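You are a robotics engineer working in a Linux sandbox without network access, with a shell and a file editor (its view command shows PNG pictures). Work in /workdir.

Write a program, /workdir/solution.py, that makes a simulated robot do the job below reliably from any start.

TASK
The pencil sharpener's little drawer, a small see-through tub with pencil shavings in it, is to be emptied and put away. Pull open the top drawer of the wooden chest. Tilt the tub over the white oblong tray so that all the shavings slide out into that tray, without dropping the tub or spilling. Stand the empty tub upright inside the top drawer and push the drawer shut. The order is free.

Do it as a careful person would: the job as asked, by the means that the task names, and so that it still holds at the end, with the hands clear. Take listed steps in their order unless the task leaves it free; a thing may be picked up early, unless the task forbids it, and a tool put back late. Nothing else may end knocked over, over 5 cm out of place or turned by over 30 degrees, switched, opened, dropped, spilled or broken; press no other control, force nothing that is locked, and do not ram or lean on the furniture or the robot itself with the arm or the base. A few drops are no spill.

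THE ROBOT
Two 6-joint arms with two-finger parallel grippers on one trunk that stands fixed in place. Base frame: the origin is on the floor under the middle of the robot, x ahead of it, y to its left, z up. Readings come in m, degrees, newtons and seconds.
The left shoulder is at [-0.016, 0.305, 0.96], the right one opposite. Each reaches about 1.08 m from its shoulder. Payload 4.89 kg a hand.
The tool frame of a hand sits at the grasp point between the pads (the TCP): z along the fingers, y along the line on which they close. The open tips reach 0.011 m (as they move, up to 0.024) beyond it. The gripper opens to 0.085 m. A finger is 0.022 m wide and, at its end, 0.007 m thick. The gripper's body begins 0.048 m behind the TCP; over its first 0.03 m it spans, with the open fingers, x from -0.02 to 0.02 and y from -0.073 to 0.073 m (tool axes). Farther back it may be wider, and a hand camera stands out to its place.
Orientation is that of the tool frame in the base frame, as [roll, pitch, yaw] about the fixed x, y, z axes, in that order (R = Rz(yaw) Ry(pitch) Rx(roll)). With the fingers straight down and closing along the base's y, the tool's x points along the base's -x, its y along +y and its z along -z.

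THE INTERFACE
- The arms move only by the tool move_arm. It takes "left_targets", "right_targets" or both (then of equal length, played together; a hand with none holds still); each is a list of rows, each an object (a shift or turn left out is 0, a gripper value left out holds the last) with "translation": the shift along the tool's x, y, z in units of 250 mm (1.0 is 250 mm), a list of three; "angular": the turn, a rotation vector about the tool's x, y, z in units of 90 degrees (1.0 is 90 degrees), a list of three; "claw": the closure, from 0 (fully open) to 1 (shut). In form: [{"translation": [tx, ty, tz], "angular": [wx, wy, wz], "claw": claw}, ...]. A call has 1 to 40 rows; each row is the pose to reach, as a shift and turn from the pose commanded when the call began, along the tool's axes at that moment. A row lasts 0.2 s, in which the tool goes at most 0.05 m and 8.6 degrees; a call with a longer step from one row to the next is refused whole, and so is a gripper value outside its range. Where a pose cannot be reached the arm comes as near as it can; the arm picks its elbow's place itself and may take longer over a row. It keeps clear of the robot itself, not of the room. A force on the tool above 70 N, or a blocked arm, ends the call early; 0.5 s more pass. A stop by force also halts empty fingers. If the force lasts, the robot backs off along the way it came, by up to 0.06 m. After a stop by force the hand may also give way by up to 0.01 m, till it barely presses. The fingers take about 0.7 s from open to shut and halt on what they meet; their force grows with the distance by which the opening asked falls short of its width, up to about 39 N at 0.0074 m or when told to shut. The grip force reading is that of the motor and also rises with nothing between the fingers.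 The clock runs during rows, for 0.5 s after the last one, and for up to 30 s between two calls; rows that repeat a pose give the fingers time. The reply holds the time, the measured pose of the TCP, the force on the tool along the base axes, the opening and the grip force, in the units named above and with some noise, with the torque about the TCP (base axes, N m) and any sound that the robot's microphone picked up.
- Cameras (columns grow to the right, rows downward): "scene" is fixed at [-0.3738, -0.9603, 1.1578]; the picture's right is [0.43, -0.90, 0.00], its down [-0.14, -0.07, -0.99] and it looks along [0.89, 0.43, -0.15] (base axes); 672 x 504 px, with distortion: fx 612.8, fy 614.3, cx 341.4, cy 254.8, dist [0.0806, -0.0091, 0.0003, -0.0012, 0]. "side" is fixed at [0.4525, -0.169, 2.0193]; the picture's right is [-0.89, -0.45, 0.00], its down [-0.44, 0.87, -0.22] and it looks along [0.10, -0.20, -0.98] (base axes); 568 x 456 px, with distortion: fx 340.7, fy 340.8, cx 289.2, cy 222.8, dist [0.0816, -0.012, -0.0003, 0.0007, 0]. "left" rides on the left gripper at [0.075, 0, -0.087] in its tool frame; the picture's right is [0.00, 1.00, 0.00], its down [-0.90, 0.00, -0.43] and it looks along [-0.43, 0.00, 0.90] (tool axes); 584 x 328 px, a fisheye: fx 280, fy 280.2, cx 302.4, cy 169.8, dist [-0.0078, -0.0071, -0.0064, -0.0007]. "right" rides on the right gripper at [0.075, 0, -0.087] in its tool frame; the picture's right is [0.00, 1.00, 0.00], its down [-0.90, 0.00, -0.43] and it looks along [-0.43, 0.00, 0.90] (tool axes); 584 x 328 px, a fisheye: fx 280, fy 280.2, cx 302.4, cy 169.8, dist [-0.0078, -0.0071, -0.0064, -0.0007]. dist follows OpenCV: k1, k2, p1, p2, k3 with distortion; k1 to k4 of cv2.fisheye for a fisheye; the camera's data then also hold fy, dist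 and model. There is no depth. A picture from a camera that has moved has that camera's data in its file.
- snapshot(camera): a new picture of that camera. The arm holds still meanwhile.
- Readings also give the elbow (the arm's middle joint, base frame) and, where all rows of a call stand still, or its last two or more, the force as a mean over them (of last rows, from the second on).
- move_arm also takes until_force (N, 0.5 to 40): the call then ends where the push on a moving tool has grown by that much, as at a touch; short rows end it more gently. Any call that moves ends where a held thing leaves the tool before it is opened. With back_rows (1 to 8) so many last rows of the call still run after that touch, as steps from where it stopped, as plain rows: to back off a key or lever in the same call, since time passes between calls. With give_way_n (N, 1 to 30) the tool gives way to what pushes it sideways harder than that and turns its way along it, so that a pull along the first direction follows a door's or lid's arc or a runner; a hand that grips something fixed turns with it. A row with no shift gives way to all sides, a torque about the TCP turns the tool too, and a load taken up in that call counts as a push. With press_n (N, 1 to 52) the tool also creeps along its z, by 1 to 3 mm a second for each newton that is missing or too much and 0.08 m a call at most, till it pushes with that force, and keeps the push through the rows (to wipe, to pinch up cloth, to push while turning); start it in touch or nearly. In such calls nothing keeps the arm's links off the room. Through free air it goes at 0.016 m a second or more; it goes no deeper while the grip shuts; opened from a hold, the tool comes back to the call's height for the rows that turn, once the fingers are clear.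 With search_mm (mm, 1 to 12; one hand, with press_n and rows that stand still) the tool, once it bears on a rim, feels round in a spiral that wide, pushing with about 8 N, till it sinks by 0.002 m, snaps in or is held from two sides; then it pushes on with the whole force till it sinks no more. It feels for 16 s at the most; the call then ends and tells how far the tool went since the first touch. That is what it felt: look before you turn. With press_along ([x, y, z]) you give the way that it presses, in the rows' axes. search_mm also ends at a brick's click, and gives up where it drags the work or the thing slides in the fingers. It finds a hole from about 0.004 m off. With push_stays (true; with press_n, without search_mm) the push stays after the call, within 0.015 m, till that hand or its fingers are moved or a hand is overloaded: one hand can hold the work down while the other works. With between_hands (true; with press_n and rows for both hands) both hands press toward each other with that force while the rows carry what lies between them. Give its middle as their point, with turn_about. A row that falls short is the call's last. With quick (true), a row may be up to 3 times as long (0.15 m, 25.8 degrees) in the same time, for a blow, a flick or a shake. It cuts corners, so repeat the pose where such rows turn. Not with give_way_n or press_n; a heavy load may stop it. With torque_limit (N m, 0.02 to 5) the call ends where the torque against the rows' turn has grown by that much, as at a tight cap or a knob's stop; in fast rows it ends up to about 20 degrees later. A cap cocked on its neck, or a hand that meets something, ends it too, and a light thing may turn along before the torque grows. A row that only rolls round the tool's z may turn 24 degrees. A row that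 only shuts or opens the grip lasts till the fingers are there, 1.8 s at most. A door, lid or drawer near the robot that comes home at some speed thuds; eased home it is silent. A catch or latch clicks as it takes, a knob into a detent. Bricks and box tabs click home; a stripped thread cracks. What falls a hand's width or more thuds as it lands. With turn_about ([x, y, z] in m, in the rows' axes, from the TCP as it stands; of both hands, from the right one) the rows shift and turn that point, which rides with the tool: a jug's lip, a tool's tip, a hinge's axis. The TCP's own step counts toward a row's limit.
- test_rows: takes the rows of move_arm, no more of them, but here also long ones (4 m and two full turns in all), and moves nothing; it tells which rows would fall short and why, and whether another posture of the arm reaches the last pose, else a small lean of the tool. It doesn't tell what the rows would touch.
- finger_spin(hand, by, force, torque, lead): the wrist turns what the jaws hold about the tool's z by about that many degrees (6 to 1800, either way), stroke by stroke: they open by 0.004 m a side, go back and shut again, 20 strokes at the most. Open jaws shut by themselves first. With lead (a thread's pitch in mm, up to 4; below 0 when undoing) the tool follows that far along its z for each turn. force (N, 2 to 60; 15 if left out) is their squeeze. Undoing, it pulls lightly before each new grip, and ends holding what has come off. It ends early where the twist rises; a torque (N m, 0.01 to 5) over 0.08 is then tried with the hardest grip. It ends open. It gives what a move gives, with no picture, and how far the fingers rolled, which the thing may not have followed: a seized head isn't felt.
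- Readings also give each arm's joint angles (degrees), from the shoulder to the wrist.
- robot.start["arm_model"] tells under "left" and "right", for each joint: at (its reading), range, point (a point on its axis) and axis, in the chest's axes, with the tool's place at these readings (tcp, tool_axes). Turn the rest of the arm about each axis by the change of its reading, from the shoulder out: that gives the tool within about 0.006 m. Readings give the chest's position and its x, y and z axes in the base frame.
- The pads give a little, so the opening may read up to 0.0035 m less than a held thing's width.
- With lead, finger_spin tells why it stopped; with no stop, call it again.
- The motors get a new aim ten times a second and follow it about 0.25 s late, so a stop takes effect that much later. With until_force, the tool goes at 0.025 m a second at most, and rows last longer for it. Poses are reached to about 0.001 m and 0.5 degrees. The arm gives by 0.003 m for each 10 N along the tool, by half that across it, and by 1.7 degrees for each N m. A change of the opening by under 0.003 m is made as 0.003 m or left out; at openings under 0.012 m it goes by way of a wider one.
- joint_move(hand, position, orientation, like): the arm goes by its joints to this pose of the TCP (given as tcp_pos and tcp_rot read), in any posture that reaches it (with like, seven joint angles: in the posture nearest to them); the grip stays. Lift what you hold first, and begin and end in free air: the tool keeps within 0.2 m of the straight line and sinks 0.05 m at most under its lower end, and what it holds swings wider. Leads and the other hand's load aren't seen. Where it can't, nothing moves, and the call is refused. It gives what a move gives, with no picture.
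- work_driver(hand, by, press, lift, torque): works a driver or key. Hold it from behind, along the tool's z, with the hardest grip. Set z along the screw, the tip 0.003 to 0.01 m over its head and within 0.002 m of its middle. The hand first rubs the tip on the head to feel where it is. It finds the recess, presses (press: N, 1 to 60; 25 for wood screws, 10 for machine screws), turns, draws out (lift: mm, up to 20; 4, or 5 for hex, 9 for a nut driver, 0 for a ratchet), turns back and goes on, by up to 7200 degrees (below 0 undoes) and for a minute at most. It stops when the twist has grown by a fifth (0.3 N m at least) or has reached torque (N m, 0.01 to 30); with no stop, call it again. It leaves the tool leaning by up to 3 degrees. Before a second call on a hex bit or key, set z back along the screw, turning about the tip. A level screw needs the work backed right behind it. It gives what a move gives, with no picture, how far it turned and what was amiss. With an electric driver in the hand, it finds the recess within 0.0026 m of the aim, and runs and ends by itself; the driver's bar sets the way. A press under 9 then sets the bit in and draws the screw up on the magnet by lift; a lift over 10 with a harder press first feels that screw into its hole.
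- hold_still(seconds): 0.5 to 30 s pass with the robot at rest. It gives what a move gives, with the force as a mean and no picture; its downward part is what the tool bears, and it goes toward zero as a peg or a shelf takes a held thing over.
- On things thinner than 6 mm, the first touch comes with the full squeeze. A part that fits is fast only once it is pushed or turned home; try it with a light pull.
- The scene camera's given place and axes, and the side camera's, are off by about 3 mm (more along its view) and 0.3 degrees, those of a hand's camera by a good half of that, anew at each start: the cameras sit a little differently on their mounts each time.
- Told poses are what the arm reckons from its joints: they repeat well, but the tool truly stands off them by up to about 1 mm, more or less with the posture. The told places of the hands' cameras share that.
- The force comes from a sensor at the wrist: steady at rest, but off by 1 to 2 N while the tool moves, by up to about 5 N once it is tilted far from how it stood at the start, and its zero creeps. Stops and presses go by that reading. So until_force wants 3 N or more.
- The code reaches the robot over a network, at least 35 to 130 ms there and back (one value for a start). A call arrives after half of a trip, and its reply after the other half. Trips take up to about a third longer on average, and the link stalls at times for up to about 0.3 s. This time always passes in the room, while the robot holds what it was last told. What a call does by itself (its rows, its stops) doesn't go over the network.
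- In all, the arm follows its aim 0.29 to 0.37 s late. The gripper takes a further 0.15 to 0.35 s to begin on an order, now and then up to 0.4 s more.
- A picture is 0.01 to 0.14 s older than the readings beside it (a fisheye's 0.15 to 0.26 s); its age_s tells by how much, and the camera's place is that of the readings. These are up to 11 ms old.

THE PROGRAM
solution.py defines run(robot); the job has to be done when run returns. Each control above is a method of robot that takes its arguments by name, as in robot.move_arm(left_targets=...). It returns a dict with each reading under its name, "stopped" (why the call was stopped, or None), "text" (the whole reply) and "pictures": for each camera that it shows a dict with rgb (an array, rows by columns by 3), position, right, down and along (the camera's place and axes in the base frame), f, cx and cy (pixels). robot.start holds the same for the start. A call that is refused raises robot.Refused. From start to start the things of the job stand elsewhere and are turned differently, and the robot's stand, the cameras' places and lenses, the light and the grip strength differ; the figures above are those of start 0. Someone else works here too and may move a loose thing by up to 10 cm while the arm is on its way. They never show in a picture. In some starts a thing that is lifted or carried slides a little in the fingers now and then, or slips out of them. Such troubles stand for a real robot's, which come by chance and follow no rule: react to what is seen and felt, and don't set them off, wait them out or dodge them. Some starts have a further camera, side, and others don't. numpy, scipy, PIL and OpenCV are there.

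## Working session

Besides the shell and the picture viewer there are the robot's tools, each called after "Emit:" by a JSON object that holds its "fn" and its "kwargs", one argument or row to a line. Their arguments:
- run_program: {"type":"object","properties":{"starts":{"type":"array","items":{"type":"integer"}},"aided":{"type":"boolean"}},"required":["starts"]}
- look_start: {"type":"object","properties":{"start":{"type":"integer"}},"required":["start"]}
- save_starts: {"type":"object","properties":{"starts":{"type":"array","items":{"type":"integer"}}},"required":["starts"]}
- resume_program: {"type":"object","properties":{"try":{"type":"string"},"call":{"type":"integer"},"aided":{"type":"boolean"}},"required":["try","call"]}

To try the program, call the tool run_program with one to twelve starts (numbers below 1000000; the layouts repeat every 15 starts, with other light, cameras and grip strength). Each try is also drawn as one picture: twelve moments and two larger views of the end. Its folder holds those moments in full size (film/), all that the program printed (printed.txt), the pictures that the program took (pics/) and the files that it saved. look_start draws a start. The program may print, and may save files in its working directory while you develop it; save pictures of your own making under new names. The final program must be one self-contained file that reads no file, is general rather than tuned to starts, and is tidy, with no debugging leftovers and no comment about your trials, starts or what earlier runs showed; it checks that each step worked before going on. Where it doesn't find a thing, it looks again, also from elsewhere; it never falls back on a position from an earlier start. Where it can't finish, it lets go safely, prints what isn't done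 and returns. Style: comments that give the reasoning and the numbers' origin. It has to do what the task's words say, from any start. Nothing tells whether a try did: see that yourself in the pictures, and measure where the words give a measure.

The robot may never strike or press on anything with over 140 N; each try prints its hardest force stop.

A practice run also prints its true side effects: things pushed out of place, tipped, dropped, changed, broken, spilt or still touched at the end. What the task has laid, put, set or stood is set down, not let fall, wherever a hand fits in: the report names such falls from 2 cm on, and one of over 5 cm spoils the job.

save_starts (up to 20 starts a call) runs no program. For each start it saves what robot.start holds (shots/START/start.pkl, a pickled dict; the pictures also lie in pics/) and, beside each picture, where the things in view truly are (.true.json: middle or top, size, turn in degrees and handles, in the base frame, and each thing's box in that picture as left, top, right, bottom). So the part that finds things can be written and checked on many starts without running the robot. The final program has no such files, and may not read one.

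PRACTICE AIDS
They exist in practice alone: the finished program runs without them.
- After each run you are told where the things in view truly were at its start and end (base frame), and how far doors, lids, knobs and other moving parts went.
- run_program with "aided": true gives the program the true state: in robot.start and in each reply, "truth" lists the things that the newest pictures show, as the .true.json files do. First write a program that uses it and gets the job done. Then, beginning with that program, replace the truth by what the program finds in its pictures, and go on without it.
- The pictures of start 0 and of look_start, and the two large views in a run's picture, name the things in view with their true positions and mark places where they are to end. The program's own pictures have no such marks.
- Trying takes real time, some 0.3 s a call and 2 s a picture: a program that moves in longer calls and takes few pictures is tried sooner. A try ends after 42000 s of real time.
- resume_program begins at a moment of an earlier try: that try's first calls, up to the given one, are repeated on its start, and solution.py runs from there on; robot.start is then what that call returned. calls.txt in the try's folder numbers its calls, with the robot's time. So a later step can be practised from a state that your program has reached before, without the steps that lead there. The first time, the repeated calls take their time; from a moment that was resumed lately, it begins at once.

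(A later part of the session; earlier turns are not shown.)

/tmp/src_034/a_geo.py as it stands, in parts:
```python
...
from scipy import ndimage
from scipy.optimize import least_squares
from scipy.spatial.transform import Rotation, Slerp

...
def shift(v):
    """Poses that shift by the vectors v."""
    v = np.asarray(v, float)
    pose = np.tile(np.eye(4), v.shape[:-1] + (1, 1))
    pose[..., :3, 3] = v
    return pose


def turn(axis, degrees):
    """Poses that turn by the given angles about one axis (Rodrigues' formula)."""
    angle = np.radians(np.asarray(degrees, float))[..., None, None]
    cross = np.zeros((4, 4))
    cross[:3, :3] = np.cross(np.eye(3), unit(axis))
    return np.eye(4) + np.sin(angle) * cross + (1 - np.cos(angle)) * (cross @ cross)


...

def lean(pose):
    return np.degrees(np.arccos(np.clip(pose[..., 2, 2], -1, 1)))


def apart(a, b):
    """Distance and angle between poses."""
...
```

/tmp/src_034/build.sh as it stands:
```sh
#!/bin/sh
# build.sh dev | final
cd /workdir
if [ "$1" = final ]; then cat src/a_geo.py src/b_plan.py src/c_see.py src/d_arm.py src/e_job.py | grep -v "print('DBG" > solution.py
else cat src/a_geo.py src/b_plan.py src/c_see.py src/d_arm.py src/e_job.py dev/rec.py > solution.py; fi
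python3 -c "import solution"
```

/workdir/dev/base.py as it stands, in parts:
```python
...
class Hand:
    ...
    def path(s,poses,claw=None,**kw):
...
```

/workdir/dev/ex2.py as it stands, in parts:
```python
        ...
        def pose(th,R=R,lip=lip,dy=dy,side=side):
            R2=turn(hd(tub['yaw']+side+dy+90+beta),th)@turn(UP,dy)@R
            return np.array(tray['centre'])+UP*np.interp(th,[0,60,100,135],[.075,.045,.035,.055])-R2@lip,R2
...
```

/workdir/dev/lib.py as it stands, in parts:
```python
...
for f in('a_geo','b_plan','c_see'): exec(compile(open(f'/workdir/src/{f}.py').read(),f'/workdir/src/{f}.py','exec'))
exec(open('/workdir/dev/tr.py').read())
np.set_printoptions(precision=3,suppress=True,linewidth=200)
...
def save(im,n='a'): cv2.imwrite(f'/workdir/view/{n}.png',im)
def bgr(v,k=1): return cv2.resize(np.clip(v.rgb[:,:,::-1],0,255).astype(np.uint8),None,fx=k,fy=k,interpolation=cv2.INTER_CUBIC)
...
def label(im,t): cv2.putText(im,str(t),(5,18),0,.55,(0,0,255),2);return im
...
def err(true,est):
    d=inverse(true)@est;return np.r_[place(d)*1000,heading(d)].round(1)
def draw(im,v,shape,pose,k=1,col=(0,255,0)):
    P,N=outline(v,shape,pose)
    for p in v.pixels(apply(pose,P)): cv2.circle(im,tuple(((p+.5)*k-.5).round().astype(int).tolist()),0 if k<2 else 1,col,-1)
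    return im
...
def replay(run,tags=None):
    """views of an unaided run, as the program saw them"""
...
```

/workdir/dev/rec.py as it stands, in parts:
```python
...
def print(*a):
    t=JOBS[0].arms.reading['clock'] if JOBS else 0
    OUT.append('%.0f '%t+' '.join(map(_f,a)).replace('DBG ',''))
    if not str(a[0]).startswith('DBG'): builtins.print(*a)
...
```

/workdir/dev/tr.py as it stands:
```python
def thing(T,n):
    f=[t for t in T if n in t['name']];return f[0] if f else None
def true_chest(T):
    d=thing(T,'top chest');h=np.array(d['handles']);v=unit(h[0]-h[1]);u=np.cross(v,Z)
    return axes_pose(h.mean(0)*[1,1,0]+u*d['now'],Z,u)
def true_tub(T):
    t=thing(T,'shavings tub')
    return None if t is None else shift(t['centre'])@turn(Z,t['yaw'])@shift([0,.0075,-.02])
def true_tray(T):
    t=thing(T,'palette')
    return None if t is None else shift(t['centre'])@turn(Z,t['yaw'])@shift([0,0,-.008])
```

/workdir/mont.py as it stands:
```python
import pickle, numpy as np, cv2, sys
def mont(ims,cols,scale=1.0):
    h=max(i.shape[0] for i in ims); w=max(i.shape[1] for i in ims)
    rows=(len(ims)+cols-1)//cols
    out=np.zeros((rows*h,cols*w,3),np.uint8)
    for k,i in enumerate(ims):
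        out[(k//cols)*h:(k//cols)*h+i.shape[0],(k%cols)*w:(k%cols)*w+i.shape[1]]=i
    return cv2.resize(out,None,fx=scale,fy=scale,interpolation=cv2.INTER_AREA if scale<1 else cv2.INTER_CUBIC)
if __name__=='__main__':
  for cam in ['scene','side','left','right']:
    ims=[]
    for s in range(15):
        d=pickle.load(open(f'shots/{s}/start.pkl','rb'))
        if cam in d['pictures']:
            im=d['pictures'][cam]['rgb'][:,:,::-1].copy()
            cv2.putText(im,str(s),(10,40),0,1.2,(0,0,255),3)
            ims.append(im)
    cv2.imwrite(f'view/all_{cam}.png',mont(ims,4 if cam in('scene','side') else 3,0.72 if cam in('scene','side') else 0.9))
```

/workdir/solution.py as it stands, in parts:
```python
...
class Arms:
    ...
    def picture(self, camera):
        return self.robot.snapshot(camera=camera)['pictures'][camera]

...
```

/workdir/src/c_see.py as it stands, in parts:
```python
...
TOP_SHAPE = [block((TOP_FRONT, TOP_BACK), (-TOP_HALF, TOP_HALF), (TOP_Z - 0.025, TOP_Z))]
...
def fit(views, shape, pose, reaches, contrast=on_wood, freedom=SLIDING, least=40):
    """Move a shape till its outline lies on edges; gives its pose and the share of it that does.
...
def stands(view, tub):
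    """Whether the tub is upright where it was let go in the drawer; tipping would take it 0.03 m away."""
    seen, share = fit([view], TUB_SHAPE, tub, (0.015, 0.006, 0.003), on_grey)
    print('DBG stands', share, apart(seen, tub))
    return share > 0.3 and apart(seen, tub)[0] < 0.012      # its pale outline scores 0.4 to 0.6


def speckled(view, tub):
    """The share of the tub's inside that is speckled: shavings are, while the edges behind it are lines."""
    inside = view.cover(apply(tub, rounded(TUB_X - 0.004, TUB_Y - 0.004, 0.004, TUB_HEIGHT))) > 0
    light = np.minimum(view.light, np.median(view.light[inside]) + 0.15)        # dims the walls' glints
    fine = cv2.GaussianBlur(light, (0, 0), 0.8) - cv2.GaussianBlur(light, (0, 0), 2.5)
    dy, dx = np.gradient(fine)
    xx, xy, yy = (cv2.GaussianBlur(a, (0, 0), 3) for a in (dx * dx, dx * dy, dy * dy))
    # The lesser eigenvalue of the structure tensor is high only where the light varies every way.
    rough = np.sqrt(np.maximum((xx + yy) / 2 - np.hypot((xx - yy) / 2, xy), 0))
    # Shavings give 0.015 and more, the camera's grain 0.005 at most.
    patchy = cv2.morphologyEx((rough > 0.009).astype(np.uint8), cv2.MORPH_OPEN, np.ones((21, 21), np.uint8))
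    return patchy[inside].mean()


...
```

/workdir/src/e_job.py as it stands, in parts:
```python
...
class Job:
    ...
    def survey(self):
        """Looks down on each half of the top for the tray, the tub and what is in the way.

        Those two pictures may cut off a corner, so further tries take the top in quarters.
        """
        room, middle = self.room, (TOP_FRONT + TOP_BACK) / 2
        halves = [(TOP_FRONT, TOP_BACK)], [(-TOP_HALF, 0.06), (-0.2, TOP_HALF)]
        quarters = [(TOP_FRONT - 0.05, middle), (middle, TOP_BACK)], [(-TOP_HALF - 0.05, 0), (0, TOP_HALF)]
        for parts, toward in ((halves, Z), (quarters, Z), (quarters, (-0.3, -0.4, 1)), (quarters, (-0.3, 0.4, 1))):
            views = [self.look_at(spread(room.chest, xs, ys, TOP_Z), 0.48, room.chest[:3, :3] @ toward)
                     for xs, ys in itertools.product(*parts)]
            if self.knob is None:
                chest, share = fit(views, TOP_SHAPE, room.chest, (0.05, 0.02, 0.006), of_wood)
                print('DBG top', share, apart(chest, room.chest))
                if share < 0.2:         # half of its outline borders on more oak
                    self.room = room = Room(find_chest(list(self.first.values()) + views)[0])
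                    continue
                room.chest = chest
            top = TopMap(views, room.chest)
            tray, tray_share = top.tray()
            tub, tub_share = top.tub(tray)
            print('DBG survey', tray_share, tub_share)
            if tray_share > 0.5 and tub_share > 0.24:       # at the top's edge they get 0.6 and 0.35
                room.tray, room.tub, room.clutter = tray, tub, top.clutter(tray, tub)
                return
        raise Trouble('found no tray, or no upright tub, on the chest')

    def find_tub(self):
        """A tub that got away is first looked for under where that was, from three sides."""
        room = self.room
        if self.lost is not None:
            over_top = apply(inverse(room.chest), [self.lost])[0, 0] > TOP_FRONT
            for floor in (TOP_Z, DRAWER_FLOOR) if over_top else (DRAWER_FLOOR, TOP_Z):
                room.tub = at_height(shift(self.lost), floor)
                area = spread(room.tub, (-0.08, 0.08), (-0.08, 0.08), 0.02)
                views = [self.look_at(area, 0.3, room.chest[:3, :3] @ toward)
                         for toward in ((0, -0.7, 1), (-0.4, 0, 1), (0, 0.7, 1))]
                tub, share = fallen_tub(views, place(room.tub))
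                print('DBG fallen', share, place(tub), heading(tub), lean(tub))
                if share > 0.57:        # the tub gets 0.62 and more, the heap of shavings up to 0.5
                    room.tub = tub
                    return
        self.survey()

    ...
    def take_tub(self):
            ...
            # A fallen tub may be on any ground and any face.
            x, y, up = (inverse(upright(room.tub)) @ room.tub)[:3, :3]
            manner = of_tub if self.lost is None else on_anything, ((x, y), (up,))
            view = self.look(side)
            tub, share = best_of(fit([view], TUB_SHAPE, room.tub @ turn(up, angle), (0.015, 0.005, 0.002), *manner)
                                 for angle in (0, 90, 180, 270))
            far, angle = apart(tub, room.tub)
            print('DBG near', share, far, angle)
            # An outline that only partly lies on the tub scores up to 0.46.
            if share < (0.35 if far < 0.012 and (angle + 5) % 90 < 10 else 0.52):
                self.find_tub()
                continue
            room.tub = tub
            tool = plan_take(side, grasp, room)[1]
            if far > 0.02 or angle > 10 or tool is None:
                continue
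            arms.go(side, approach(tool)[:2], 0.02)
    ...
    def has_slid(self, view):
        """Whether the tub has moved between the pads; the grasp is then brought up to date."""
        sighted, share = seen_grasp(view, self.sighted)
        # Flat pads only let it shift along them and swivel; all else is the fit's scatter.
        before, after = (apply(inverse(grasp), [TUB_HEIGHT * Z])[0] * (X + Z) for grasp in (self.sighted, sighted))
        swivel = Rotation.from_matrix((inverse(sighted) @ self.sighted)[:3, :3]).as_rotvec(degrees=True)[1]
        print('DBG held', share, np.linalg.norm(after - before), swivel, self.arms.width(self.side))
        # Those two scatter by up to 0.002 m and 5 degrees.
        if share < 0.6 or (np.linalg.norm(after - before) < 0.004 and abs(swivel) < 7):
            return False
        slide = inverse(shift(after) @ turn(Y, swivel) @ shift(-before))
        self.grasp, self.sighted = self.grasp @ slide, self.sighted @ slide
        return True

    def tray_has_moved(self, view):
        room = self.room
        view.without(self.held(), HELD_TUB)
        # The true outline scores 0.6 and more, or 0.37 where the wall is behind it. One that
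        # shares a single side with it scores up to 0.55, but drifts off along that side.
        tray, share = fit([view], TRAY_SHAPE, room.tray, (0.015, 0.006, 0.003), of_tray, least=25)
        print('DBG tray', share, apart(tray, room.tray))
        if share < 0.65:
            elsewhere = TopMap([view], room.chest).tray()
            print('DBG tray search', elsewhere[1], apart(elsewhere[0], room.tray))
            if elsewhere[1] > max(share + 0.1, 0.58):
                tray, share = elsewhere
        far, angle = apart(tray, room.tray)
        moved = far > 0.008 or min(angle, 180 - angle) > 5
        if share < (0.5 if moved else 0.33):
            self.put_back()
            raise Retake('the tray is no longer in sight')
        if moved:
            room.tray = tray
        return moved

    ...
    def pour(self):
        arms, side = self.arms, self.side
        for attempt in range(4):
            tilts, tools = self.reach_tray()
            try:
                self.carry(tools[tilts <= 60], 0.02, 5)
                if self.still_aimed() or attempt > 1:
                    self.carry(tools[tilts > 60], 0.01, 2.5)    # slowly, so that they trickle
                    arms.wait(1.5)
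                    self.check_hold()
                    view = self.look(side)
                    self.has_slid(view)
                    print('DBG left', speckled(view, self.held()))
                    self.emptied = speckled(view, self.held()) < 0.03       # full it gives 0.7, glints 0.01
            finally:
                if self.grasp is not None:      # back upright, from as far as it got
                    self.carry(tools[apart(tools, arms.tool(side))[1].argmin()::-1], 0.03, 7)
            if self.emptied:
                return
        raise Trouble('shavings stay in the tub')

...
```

```bash
cd /workdir && cat dev/lib.py | head -60; cat > dev/t_top2.py <<'EOF'
import sys;sys.path.insert(0,'/workdir/dev')
from lib import *
ims=[]
for run in sys.argv[1:]:
    L=[(v,r) for t,c,v,r in replay(run) if t=='survey'][:2]
    views=[v for v,r in L];c0=L[0][1]['room'].chest
    c,s=fit(views,TOP_SHAPE,c0,(0.05,0.02,0.006),of_wood);print(run,s)
    for v in views:
        im=bgr(v);draw(im,v,TOP_SHAPE,c);ims.append(label(im,'%s %.2f'%(run,s)))
        w=cv2.cvtColor(np.clip((v.warmth+.2)*255,0,255).astype(np.uint8),cv2.COLOR_GRAY2BGR);draw(w,v,TOP_SHAPE,c);ims.append(w)
save(mont(ims,2,1.0))
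EOF
python3 dev/t_top2.py 035_start30 024_start119
```

```text
import sys,time,pickle,json,glob
sys.path.insert(0,'/workdir')
from mont import mont
for f in('a_geo','b_plan','c_see'): exec(compile(open(f'/workdir/src/{f}.py').read(),f'/workdir/src/{f}.py','exec'))
exec(open('/workdir/dev/tr.py').read())
np.set_printoptions(precision=3,suppress=True,linewidth=200)
def shot(s):
    d=pickle.load(open(f'/workdir/shots/{s}/start.pkl','rb'));T={}
    for f in glob.glob(f'/workdir/shots/{s}/pics/*.true.json'):
        for t in json.load(open(f))['things']: T[t['name']]=t
    d['truth']=list(T.values());return d
def save(im,n='a'): cv2.imwrite(f'/workdir/view/{n}.png',im)
def bgr(v,k=1): return cv2.resize(np.clip(v.rgb[:,:,::-1],0,255).astype(np.uint8),None,fx=k,fy=k,interpolation=cv2.INTER_CUBIC)
def gray(a,lo,hi): return cv2.cvtColor(np.clip((np.nan_to_num(a)-lo)/(hi-lo)*255,0,255).astype(np.uint8),cv2.COLOR_GRAY2BGR)
def label(im,t): cv2.putText(im,str(t),(5,18),0,.55,(0,0,255),2);return im
def tool_of(r,side):
    pose = shift(r[side + '_tcp_pos']);pose[:3, :3] = Rotation.from_euler('xyz', r[side + '_tcp_rot'], degrees=True).as_matrix();return pose
def log(run): return pickle.load(open(f'/workdir/runs/{run}/log.pkl','rb'))
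RUNS=[f'005_start{s}' for s in[1,2,3,5,6,7,8,9,10,11,12,14]]+[f'004_start{s}' for s in(0,2,4)]
def mkview(c,p,first=None,r=None):
    if c not in MIRROR: return View(p,first)
    if r is None: return HandView(p,axes_pose(p['position'],np.array(p['along']),np.array(p['right']))@inverse(CAMERA),0.0839,first)
    return HandView(p,tool_of(r,c),r[c+'_width'],first)
_F={}
def firsts(run):
    s=int(run.split('start')[1])
    if s not in _F:
        if s<80: _F[s]={c:mkview(c,p) for c,p in shot(s)['pictures'].items()}
        else: _F[s]={f.split('_')[-1][:-4]:mkview(f.split('_')[-1][:-4],loadpic(f)) for f in glob.glob(f'/workdir/runs/*_start{s}/pics/000_*.png')}
    return _F[s]
def loadpic(f):
    p=json.load(open(f[:-4]+'.json'));p['rgb']=cv2.imread(f)[:,:,::-1];return p
def rview(run,c,p,r=None): return mkview(c,p,firsts(run)[c],r)
def err(true,est):
    d=inverse(true)@est;return np.r_[place(d)*1000,heading(d)].round(1)
def draw(im,v,shape,pose,k=1,col=(0,255,0)):
    P,N=outline(v,shape,pose)
    for p in v.pixels(apply(pose,P)): cv2.circle(im,tuple(((p+.5)*k-.5).round().astype(int).tolist()),0 if k<2 else 1,col,-1)
    return im
def views(run,tags=None,cams=('left','right')):
    _F.pop(int(run.split('start')[1]),None)
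    for t,c,p,r in log(run):
        if c in cams:
            v=rview(run,c,p,r if c in MIRROR else None)
            if tags is None or t in tags: yield t,c,v,r
def replay(run,tags=None):
    """views of an unaided run, as the program saw them"""
    F={}
    for t,c,p,r in log(run):
        v=mkview(c,p,F.get(c),r if c in MIRROR else None);F.setdefault(c,v)
        if r['room']: 
            room=Room(r['room']['chest']);vars(room).update(r['room']);r['room']=room
        if tags is None or t in tags: yield t,c,v,r
035_start30 0.22833578006800004
024_start119 0.2738736308330786
```

View /workdir/view/a.png

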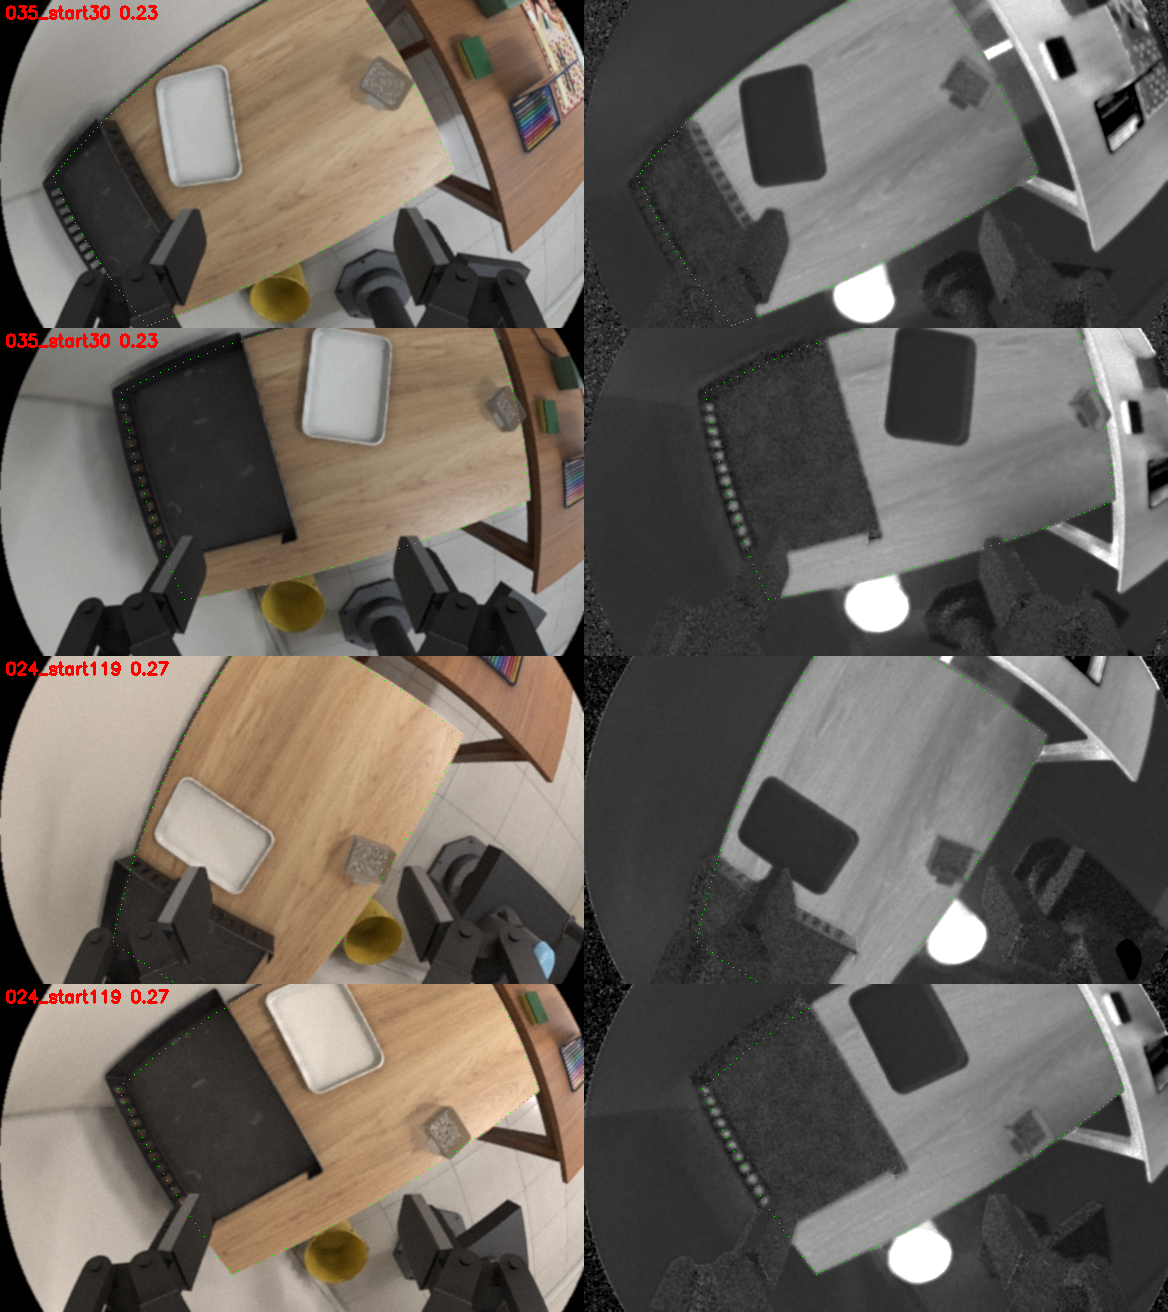

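```bash
cd /workdir && cat > dev/t_top3.py <<'EOF'
import sys;sys.path.insert(0,'/workdir/dev')
from lib import *
rg=np.random.default_rng(0);good=[];bad=[]
for d in sorted(glob.glob('/workdir/runs/035_*')+glob.glob('/workdir/runs/029_*')+glob.glob('/workdir/runs/024_start119')):
    run=d.split('/')[-1]
    L=list(itertools.islice(((v,r) for t,c,v,r in replay(run) if t=='survey'),2))
    views=[v for v,r in L];c0=L[0][1]['room'].chest
    c,s=fit(views,TOP_SHAPE,c0,(0.05,0.02,0.006),of_wood);good.append(s)
    for k in range(6):
        a=rg.uniform(0,6.28);w,s2=fit(views,TOP_SHAPE,c@shift([.17*np.cos(a),.17*np.sin(a),0])@turn(Z,rg.uniform(-25,25)),(0.05,0.02,0.006),of_wood);bad.append((s2,*err(c,w)))
print(np.sort(good).round(2));bad=np.array(sorted(bad)[::-1]);print(np.percentile(bad[:,0],[50,75,90,95]));print(bad[:12])
EOF
python3 dev/t_top3.py
```

```text
[0.23 0.27 0.29 0.29 0.31 0.36 0.37 0.38 0.44 0.46 0.47 0.48 0.49 0.49 0.49 0.49 0.49 0.5  0.5  0.51 0.51 0.51 0.53 0.53 0.55]
[0.086 0.123 0.311 0.367]
[[   0.414    0.2   -263.4      0.       0.2  ]
 [   0.412    0.2   -267.6      0.       0.1  ]
 [   0.403    0.1    137.2      0.      -0.   ]
 [   0.383   -0.1   -131.6      0.      -0.1  ]
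 [   0.374    0.1    157.4      0.      -0.1  ]
 [   0.371    0.5    142.9      0.      -0.2  ]
 [   0.37    -0.1   -176.7      0.       0.   ]
 [   0.369    0.1   -136.6      0.      -0.   ]
 [   0.366    0.1   -136.8      0.      -0.   ]
 [   0.362   -0.1     98.6      0.      -0.1  ]
 [   0.355   -0.5   -203.6      0.      -0.   ]
 [   0.352   -0.1    136.8      0.      -0.   ]]
```

```bash
cd /workdir && python3 - <<'EOF'
def rep(p,pairs):
    s=open(p).read()
    for a,b in pairs:
        assert s.count(a)==1,(p,a)
        s=s.replace(a,b)
    open(p,'w').write(s)
rep('src/a_geo.py',[("from scipy.optimize import least_squares\n",""),
("def lean(pose):\n    return np.degrees(np.arccos(np.clip(pose[..., 2, 2], -1, 1)))\n\n\n","")])
rep('dev/rec.py',[("LOG=[];","def lean(pose): return np.degrees(np.arccos(np.clip(pose[..., 2, 2], -1, 1)))\nLOG=[];")])
open('dev/lib.py','a').write("def lean(pose): return np.degrees(np.arccos(np.clip(pose[..., 2, 2], -1, 1)))\n")
rep('src/c_see.py',[
("# its pale outline scores 0.4 to 0.6","# on the grey floor its outline is faint"),
("    # Shavings give 0.015 and more, the camera's grain 0.005 at most.\n","    # Between a camera's grain (0.5 % of the light a pixel) and the shavings' speckle (1.5 %).\n")])
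rep('src/e_job.py',[
("if share < 0.2:         # half of its outline borders on more oak","if share < 0.15:        # most of its outline may be hidden or border on more wood"),
("            if tray_share > 0.5 and tub_share > 0.24:       # at the top's edge they get 0.6 and 0.35\n",
 "            # At the top's edge just half an outline lies before oak, and the tub's has half the contrast.\n            if tray_share > 0.5 and tub_share > 0.24:\n"),
("# the tub gets 0.62 and more, the heap of shavings up to 0.5","# a heap of shavings has its colour, but half its outline at most"),
("# An outline that only partly lies on the tub scores up to 0.46.","# Away from where the tub should be, half an outline could be chance, so more is asked there."),
("# Those two scatter by up to 0.002 m and 5 degrees.","# The rim's two edges lie 0.002 m apart, which is 5 degrees of swivel: a slide has to be more."),
("""        # The true outline scores 0.6 and more, or 0.37 where the wall is behind it. One that
        # shares a single side with it scores up to 0.55, but drifts off along that side.
""","""        # Before the wall half of the true outline is lost, while a tray that was moved may still
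        # share half of it. So a middling fit is weighed against a search of the whole picture.
"""),
("# full it gives 0.7, glints 0.01","# leaves room for glints")])
EOF
src/build.sh dev && src/build.sh final; awk 'length>120{print FNR": "$0}' solution.py; grep -n "DBG\|least_squares\|lean(" solution.py; sed -n 1165,1300p solution.py; cp -r src /tmp/src_final; md5sum solution.py
```

```text
    return apply(frame, np.column_stack(grid(np.linspace(*xs, 6), np.linspace(*ys, 6), [z])))


class Job:
    def __init__(self, robot):
        self.arms = Arms(robot)
        self.first = {}
        for camera, picture in robot.start['pictures'].items():
            self.first[camera] = self.look(camera, picture)
        self.room = None
        self.pull = self.knob = None        # the plan for the drawer, and where its knob showed when shut
        self.side = self.grasp = None       # the arm that holds the tub, and how
        self.sighted = None                 # that grasp as its camera last showed it
        self.lost = None                    # where the tub got away, till it is held again
        self.returned = False               # whether the tub stands where the hand put it back
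        self.emptied = self.stowed = self.shut = False

    # ---- looking
    def look(self, camera, picture=None):
        picture = picture or self.arms.picture(camera)
        if camera in MIRROR:
            return HandView(picture, self.arms.tool(camera), self.arms.width(camera), self.first.get(camera))
        return View(picture, self.first.get(camera))

    def look_at(self, points, distance, toward=Z):
        """A picture of the points by the hand that gets there more easily."""
        arms, boxes, plans = self.arms, self.room.boxes(), []
        for side in MIRROR:
            cost, tool = plan_view(side, arms.joints(side), points, distance, boxes, toward)
            plans.append((cost + 0.7 * arms.resting(side), side, tool))
        _, side, tool = min(plans, key=lambda plan: plan[0])
        if tool is None:
            raise Trouble('neither hand gets to a place from which to look')
        arms.travel(side, tool, boxes)
        return self.look(side)

    def locate_chest(self):
        """Finds the chest roughly; if the first pictures won't do, the resting hands look round."""
        views = list(self.first.values())
        chest, share = find_chest(views)
        if share < 0.8:
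            for side, spin in itertools.product(MIRROR, (-120, 0, 120)):
                self.arms.travel(side, arm_at(side, np.r_[REST[:5], spin])[0], [])
                views.append(self.look(side))
            chest, share = find_chest(views)
        if share < 0.5:
            raise Trouble('no picture shows the chest')
        self.room = Room(chest)

    def survey(self):
        """Looks down on each half of the top for the tray, the tub and what is in the way.

        Those two pictures may cut off a corner, so further tries take the top in quarters.
        """
        room, middle = self.room, (TOP_FRONT + TOP_BACK) / 2
        halves = [(TOP_FRONT, TOP_BACK)], [(-TOP_HALF, 0.06), (-0.2, TOP_HALF)]
        quarters = [(TOP_FRONT - 0.05, middle), (middle, TOP_BACK)], [(-TOP_HALF - 0.05, 0), (0, TOP_HALF)]
        for parts, toward in ((halves, Z), (quarters, Z), (quarters, (-0.3, -0.4, 1)), (quarters, (-0.3, 0.4, 1))):
            views = [self.look_at(spread(room.chest, xs, ys, TOP_Z), 0.48, room.chest[:3, :3] @ toward)
                     for xs, ys in itertools.product(*parts)]
            if self.knob is None:
                chest, share = fit(views, TOP_SHAPE, room.chest, (0.05, 0.02, 0.006), of_wood)
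                if share < 0.15:        # most of its outline may be hidden or border on more wood
                    self.room = room = Room(find_chest(list(self.first.values()) + views)[0])
                    continue
                room.chest = chest
            top = TopMap(views, room.chest)
            tray, tray_share = top.tray()
            tub, tub_share = top.tub(tray)
            # At the top's edge just half an outline lies before oak, and the tub's has half the contrast.
            if tray_share > 0.5 and tub_share > 0.24:
                room.tray, room.tub, room.clutter = tray, tub, top.clutter(tray, tub)
                return
        raise Trouble('found no tray, or no upright tub, on the chest')

    def find_tub(self):
        """A tub that got away is first looked for under where that was, from three sides."""
        room = self.room
        if self.lost is not None:
            over_top = apply(inverse(room.chest), [self.lost])[0, 0] > TOP_FRONT
            for floor in (TOP_Z, DRAWER_FLOOR) if over_top else (DRAWER_FLOOR, TOP_Z):
                room.tub = at_height(shift(self.lost), floor)
                area = spread(room.tub, (-0.08, 0.08), (-0.08, 0.08), 0.02)
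                views = [self.look_at(area, 0.3, room.chest[:3, :3] @ toward)
                         for toward in ((0, -0.7, 1), (-0.4, 0, 1), (0, 0.7, 1))]
                tub, share = fallen_tub(views, place(room.tub))
                if share > 0.57:        # a heap of shavings has its colour, but half its outline at most
                    room.tub = tub
                    return
        self.survey()

    # ---- the drawer
    def hold_knob(self):
        arms, room = self.arms, self.room
        side, y, grasp, _ = self.pull
        arms.travel(side, room.drawer() @ grasp @ shift(-KNOB_STANDOFF * Z), room.boxes())
        if self.knob is None:
            knob, share = fit([self.look(side)], KNOB_SHAPE, room.chest @ shift([0, y, KNOB_Z]),
                              (0.02, 0.008, 0.003), freedom=((Y, Z), ()))
            _, aside, height = place(inverse(room.chest) @ knob)
            if share < 0.25 or abs(height - KNOB_Z) > 0.01:
                self.survey()
                return False
            room.chest, self.knob = room.chest @ shift((aside - y) * Y), knob
        tool = room.drawer() @ grasp
        arms.go(side, tool @ shift(-0.03 * Z), 0.02)
        arms.follow(side, tool, 0.01, until_force=8)
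        arms.grip(side, 1)
        if abs(arms.width(side) - 2 * KNOB_RADIUS) > 0.005:
            self.release_knob()
            return False
        return True

    def release_knob(self):
        """Lets go, and reads from the knob's place in the picture how far the drawer stands open."""
        arms, room, side = self.arms, self.room, self.pull[0]
        arms.grip(side, 0)
        arms.go(side, arms.tool(side) @ shift(-KNOB_STANDOFF * Z))
        view = self.look(side)
        knob, share = fit([view], KNOB_SHAPE, self.knob @ shift(-room.opening * X),
                          (0.02, 0.008, 0.003), freedom=((Y, Z), ()))
        if share < 0.25:
            raise Trouble('the knob is not where the hand let go of it')
        ray = place(knob) - view.place
        seen = view.place + ray * (self.knob[2, 3] - view.place[2]) / ray[2]
        opening = (place(self.knob) - seen) @ room.chest[:3, 0]
        if abs(opening - room.opening) > 0.006:     # up to that the arm's own reckoning is better
            room.opening = max(opening, 0)

    def slide(self, opening, step, **options):
        side, room = self.pull[0], self.room
        before = self.arms.tool(side)
        stopped = self.arms.follow(side, shift((room.opening - opening) * room.chest[:3, 0]) @ before, step, **options)
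        room.opening += (place(before) - place(self.arms.tool(side))) @ room.chest[:3, 0]
        return stopped

bfea7d92c5461effaa12b1c4eda510fd  solution.py
```

```bash
cd /workdir && md5sum solution.py && grep -c "DBG\|DEV" solution.py; ls runs | tail -1
```

```text
bfea7d92c5461effaa12b1c4eda510fd  solution.py
0
035_start44
```

Emit:
{"fn": "run_program", "kwargs": {
  "starts": [150000,210001,270002,330003,390004,450005,510006,570007,630008,690009,750010,810011]
}}

```text
start 150000: the program ran to its end; ended at 151 s after 58 calls; force stops 0; side effects: none; picture: runs/036_start150000/film.png
truly, at the start (base frame, m): top chest drawer middle [0.724, -0.582, 0.734], slid to 0.0 (shut 0.0, open 0.343); shavings tub middle [0.523, -0.851, 0.86], turned 163.0 degrees; palette tray middle [0.815, -0.707, 0.848], turned -67.0 degrees
truly, at the end (base frame, m): top chest drawer middle [0.724, -0.582, 0.734], slid to 0.0 (shut 0.0, open 0.343); shavings tub middle [0.801, -0.458, 0.737], turned -45.0 degrees; palette tray middle [0.815, -0.707, 0.848], turned -67.0 degrees
truly, parts that move: top chest drawer slides from 0 (shut) to 343 (open) mm: 0 at the start, 0 to 229.1 on the way, 0 at the end; second chest drawer slides from 0 (shut) to 343 (open) mm: 0 at the start, 0 to 0 on the way, 0 at the end; third chest drawer slides from 0 (shut) to 343 (open) mm: -0 at the start, -0 to -0 on the way, -0 at the end; pencil tin lid turns from 0 (shut) to 104 (open) degrees: 104 at the start, 104 to 104 on the way, 104 at the end
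The tub is emptied and stands in the shut drawer.

start 210001: the program ran to its end; ended at 173 s after 63 calls; force stops 0; side effects: none; picture: runs/036_start210001/film.png
truly, at the start (base frame, m): top chest drawer middle [0.923, 0.1, 0.734], slid to 0.0 (shut 0.0, open 0.343); shavings tub middle [0.849, -0.213, 0.86], turned 56.0 degrees; palette tray middle [0.86, 0.0, 0.848], turned 76.0 degrees
truly, at the end (base frame, m): top chest drawer middle [0.923, 0.1, 0.734], slid to -0.0 (shut 0.0, open 0.343); shavings tub middle [0.942, 0.031, 0.737], turned 0.0 degrees; palette tray middle [0.86, 0.0, 0.848], turned 76.0 degrees
truly, parts that move: top chest drawer slides from 0 (shut) to 343 (open) mm: 0 at the start, 0 to 300.5 on the way, -0 at the end; second chest drawer slides from 0 (shut) to 343 (open) mm: 0 at the start, 0 to 0 on the way, 0 at the end; third chest drawer slides from 0 (shut) to 343 (open) mm: -0 at the start, -0 to -0 on the way, -0 at the end
The tub is emptied and stands in the shut drawer.

start 270002: the program ran to its end; ended at 157 s after 61 calls; force stops 0; side effects: none; picture: runs/036_start270002/film.png
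truly, at the start (base frame, m): top chest drawer middle [0.923, 0.15, 0.734], slid to 0.0 (shut 0.0, open 0.343); shavings tub middle [1.051, -0.149, 0.86], turned 28.0 degrees; palette tray middle [0.882, 0.118, 0.848], turned 110.0 degrees
truly, at the end (base frame, m): top chest drawer middle [0.923, 0.15, 0.734], slid to 0.0003 (shut 0.0, open 0.343); shavings tub middle [0.901, 0.395, 0.737], turned 106.0 degrees; palette tray middle [0.882, 0.118, 0.848], turned 110.0 degrees
truly, parts that move: top chest drawer slides from 0 (shut) to 343 (open) mm: 0 at the start, 0 to 300 on the way, 0.3 at the end; second chest drawer slides from 0 (shut) to 343 (open) mm: 0 at the start, 0 to 0 on the way, 0 at the end; third chest drawer slides from 0 (shut) to 343 (open) mm: -0 at the start, -0 to -0 on the way, -0 at the end
The tub is emptied and stands in the shut drawer.

start 330003: the program ran to its end; ended at 164 s after 61 calls; force stops 0; side effects: none; picture: runs/036_start330003/film.png
truly, at the start (base frame, m): top chest drawer middle [0.923, 0.1, 0.734], slid to 0.0 (shut 0.0, open 0.343); shavings tub middle [1.048, -0.094, 0.86], turned 104.0 degrees; palette tray middle [0.872, -0.201, 0.848], turned -13.0 degrees
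truly, at the end (base frame, m): top chest drawer middle [0.923, 0.1, 0.734], slid to -0.0 (shut 0.0, open 0.343); shavings tub middle [0.901, 0.348, 0.737], turned -167.0 degrees; palette tray middle [0.872, -0.201, 0.848], turned -13.0 degrees
truly, parts that move: top chest drawer slides from 0 (shut) to 343 (open) mm: 0 at the start, 0 to 299.4 on the way, -0 at the end; second chest drawer slides from 0 (shut) to 343 (open) mm: 0 at the start, 0 to 0 on the way, 0 at the end; third chest drawer slides from 0 (shut) to 343 (open) mm: -0 at the start, -0 to -0 on the way, -0 at the end; pencil tin lid turns from 0 (shut) to 104 (open) degrees: 104 at the start, 104 to 104 on the way, 104 at the end
The tub is emptied and stands in the shut drawer.

start 390004: the program ran to its end; ended at 169 s after 61 calls; force stops 0; side effects: none; picture: runs/036_start390004/film.png
truly, at the start (base frame, m): top chest drawer middle [0.873, 0.15, 0.734], slid to 0.0 (shut 0.0, open 0.343); shavings tub middle [0.951, -0.183, 0.86], turned -153.0 degrees; palette tray middle [1.044, 0.045, 0.848], turned 84.0 degrees
truly, at the end (base frame, m): top chest drawer middle [0.873, 0.15, 0.734], slid to -0.0 (shut 0.0, open 0.343); shavings tub middle [0.847, 0.392, 0.737], turned -76.0 degrees; palette tray middle [1.044, 0.045, 0.848], turned 84.0 degrees
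truly, parts that move: top chest drawer slides from 0 (shut) to 343 (open) mm: 0 at the start, 0 to 300.1 on the way, -0 at the end; second chest drawer slides from 0 (shut) to 343 (open) mm: 0 at the start, 0 to 0 on the way, 0 at the end; third chest drawer slides from 0 (shut) to 343 (open) mm: -0 at the start, -0 to -0 on the way, -0 at the end; pencil tin lid turns from 0 (shut) to 104 (open) degrees: 104 at the start, 104 to 104 on the way, 104 at the end
The tub is emptied and stands in the shut drawer.

start 450005: the program ran to its end; ended at 148 s after 59 calls; force stops 0; side effects: none; picture: runs/036_start450005/film.png
truly, at the start (base frame, m): top chest drawer middle [0.923, 0.1, 0.734], slid to 0.0 (shut 0.0, open 0.343); shavings tub middle [0.82, -0.24, 0.86], turned -156.0 degrees; palette tray middle [0.96, 0.015, 0.848], turned 15.0 degrees
truly, at the end (base frame, m): top chest drawer middle [0.923, 0.1, 0.734], slid to 0.0 (shut 0.0, open 0.343); shavings tub middle [0.965, 0.047, 0.737], turned 179.0 degrees; palette tray middle [0.96, 0.015, 0.848], turned 15.0 degrees
truly, parts that move: top chest drawer slides from 0 (shut) to 343 (open) mm: 0 at the start, 0 to 297.2 on the way, 0 at the end; second chest drawer slides from 0 (shut) to 343 (open) mm: 0 at the start, 0 to 0 on the way, 0 at the end; third chest drawer slides from 0 (shut) to 343 (open) mm: -0 at the start, -0 to -0 on the way, -0 at the end; pencil tin lid turns from 0 (shut) to 104 (open) degrees: 104 at the start, 104 to 104 on the way, 104 at the end
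The tub is emptied and stands in the shut drawer.

start 510006: the program ran to its end; ended at 159 s after 62 calls; force stops 0; side effects: none; picture: runs/036_start510006/film.png
truly, at the start (base frame, m): top chest drawer middle [0.873, 0.1, 0.734], slid to 0.0 (shut 0.0, open 0.343); shavings tub middle [0.894, -0.104, 0.86], turned -121.0 degrees; palette tray middle [0.893, 0.075, 0.848], turned -158.0 degrees
truly, at the end (base frame, m): top chest drawer middle [0.873, 0.1, 0.734], slid to 0.0 (shut 0.0, open 0.343); shavings tub middle [0.918, 0.015, 0.737], turned -135.0 degrees; palette tray middle [0.893, 0.075, 0.848], turned -158.0 degrees
truly, parts that move: top chest drawer slides from 0 (shut) to 343 (open) mm: 0 at the start, 0 to 293.1 on the way, 0 at the end; second chest drawer slides from 0 (shut) to 343 (open) mm: 0 at the start, 0 to 0 on the way, 0 at the end; third chest drawer slides from 0 (shut) to 343 (open) mm: -0 at the start, -0 to -0 on the way, -0 at the end
The tub is emptied and stands in the shut drawer.

start 570007: the program ran to its end; ended at 154 s after 61 calls; force stops 0; side effects: none; picture: runs/036_start570007/film.png
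truly, at the start (base frame, m): top chest drawer middle [0.823, 0.1, 0.734], slid to 0.0 (shut 0.0, open 0.343); shavings tub middle [1.029, -0.252, 0.86], turned 13.0 degrees; palette tray middle [0.9, 0.043, 0.848], turned 50.0 degrees
truly, at the end (base frame, m): top chest drawer middle [0.823, 0.1, 0.734], slid to 0.0 (shut 0.0, open 0.343); shavings tub middle [0.813, 0.285, 0.737], turned 106.0 degrees; palette tray middle [0.9, 0.043, 0.848], turned 50.0 degrees
truly, parts that move: top chest drawer slides from 0 (shut) to 343 (open) mm: 0 at the start, 0 to 289.5 on the way, 0 at the end; second chest drawer slides from 0 (shut) to 343 (open) mm: 0 at the start, 0 to 0 on the way, 0 at the end; third chest drawer slides from 0 (shut) to 343 (open) mm: -0 at the start, -0 to -0 on the way, -0 at the end
The tub is emptied and stands in the shut drawer.

start 630008: the program ran to its end; ended at 158 s after 61 calls; force stops 0; side effects: none; picture: runs/036_start630008/film.png
truly, at the start (base frame, m): top chest drawer middle [0.923, 0.15, 0.734], slid to 0.0 (shut 0.0, open 0.343); shavings tub middle [0.796, -0.074, 0.86], turned 179.0 degrees; palette tray middle [0.932, -0.048, 0.848], turned -85.0 degrees
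truly, at the end (base frame, m): top chest drawer middle [0.923, 0.15, 0.734], slid to 0.0 (shut 0.0, open 0.343); shavings tub middle [0.905, 0.364, 0.737], turned -165.0 degrees; palette tray middle [0.932, -0.048, 0.848], turned -85.0 degrees
truly, parts that move: top chest drawer slides from 0 (shut) to 343 (open) mm: 0 at the start, 0 to 296.2 on the way, 0 at the end; second chest drawer slides from 0 (shut) to 343 (open) mm: 0 at the start, 0 to 0 on the way, 0 at the end; third chest drawer slides from 0 (shut) to 343 (open) mm: -0 at the start, -0 to -0 on the way, -0 at the end
The tub is emptied and stands in the shut drawer.

start 690009: the program ran to its end; ended at 153 s after 60 calls; force stops 0; side effects: none; picture: runs/036_start690009/film.png
truly, at the start (base frame, m): top chest drawer middle [0.724, -0.582, 0.734], slid to 0.0 (shut 0.0, open 0.343); shavings tub middle [0.572, -0.791, 0.86], turned -34.0 degrees; palette tray middle [0.815, -0.718, 0.848], turned -1.0 degrees
truly, at the end (base frame, m): top chest drawer middle [0.724, -0.582, 0.734], slid to 0.0 (shut 0.0, open 0.343); shavings tub middle [0.654, -0.61, 0.737], turned -45.0 degrees; palette tray middle [0.815, -0.718, 0.848], turned -1.0 degrees
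truly, parts that move: top chest drawer slides from 0 (shut) to 343 (open) mm: 0 at the start, 0 to 224.5 on the way, 0 at the end; second chest drawer slides from 0 (shut) to 343 (open) mm: 0 at the start, 0 to 0 on the way, 0 at the end; third chest drawer slides from 0 (shut) to 343 (open) mm: -0 at the start, -0 to -0 on the way, -0 at the end
The tub is emptied and stands in the shut drawer.

start 750010: the program ran to its end; ended at 158 s after 61 calls; force stops 0; side effects: none; picture: runs/036_start750010/film.png
truly, at the start (base frame, m): top chest drawer middle [0.923, 0.15, 0.734], slid to 0.0 (shut 0.0, open 0.343); shavings tub middle [1.015, -0.133, 0.86], turned 18.0 degrees; palette tray middle [0.924, 0.064, 0.848], turned -171.0 degrees
truly, at the end (base frame, m): top chest drawer middle [0.923, 0.15, 0.734], slid to 0.0 (shut 0.0, open 0.343); shavings tub middle [0.9, 0.39, 0.737], turned 106.0 degrees; palette tray middle [0.924, 0.064, 0.848], turned -170.0 degrees
truly, parts that move: top chest drawer slides from 0 (shut) to 343 (open) mm: 0 at the start, 0 to 292.1 on the way, 0 at the end; second chest drawer slides from 0 (shut) to 343 (open) mm: 0 at the start, 0 to 0 on the way, 0 at the end; third chest drawer slides from 0 (shut) to 343 (open) mm: -0 at the start, -0 to -0 on the way, -0 at the end
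The tub is emptied and stands in the shut drawer.

start 810011: the program ran to its end; ended at 163 s after 61 calls; force stops 0; side effects: none; picture: runs/036_start810011/film.png
truly, at the start (base frame, m): top chest drawer middle [0.973, 0.1, 0.734], slid to 0.0 (shut 0.0, open 0.343); shavings tub middle [0.9, -0.249, 0.86], turned 130.0 degrees; palette tray middle [0.958, 0.036, 0.848], turned 55.0 degrees
truly, at the end (base frame, m): top chest drawer middle [0.973, 0.1, 0.734], slid to 0.0 (shut 0.0, open 0.343); shavings tub middle [0.963, 0.317, 0.737], turned -165.0 degrees; palette tray middle [0.958, 0.036, 0.848], turned 55.0 degrees
truly, parts that move: top chest drawer slides from 0 (shut) to 343 (open) mm: 0 at the start, 0 to 298 on the way, 0 at the end; second chest drawer slides from 0 (shut) to 343 (open) mm: 0 at the start, 0 to 0 on the way, 0 at the end; third chest drawer slides from 0 (shut) to 343 (open) mm: -0 at the start, -0 to -0 on the way, -0 at the end; pencil tin lid turns from 0 (shut) to 104 (open) degrees: 104 at the start, 104 to 104 on the way, 104 at the end
The tub is emptied and stands in the shut drawer.
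```

```bash
cd /workdir && ls runs/036_start150000/pics/*.png runs/036_start150000/film | tr '\n' ' '; cat > dev/v_final.py <<'EOF'
import sys;sys.path.insert(0,'/workdir/dev')
from lib import *
# the end of the pour, the tray afterwards, the tub in the drawer
ims=[]
for d in sorted(glob.glob('/workdir/runs/%s_*'%sys.argv[1]))[int(sys.argv[2]):int(sys.argv[3])]:
    P=sorted(glob.glob(d+'/pics/*.png'))
    for k in (-5,-4,-2): ims.append(label(cv2.imread(P[k]),d.split('start')[1]+' '+P[k].split('/')[-1]))
save(mont(ims,3,.9),sys.argv[4])
EOF
python3 dev/v_final.py 036 0 6 a; python3 dev/v_final.py 036 6 12 b
```

```text
runs/036_start150000/pics/000_left.png runs/036_start150000/pics/000_right.png runs/036_start150000/pics/000_scene.png runs/036_start150000/pics/000_side.png runs/036_start150000/pics/004_right.png runs/036_start150000/pics/006_right.png runs/036_start150000/pics/009_right.png runs/036_start150000/pics/019_right.png runs/036_start150000/pics/022_right.png runs/036_start150000/pics/025_right.png runs/036_start150000/pics/027_right.png runs/036_start150000/pics/030_right.png runs/036_start150000/pics/034_right.png runs/036_start150000/pics/036_right.png runs/036_start150000/pics/039_right.png runs/036_start150000/pics/042_right.png runs/036_start150000/pics/044_right.png runs/036_start150000/pics/048_right.png runs/036_start150000/pics/051_right.png runs/036_start150000/pics/054_right.png runs/036_start150000/pics/064_right.png runs/036_start150000/pics/075_right.png  runs/036_start150000/film: 00_0s.png 01_19s.png 02_32s.png 03_41s.png 04_59s.png 05_69s.png 06_88s.png 07_103s.png 08_116s.png 09_122s.png 10_140s.png 11_151s.png 
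```

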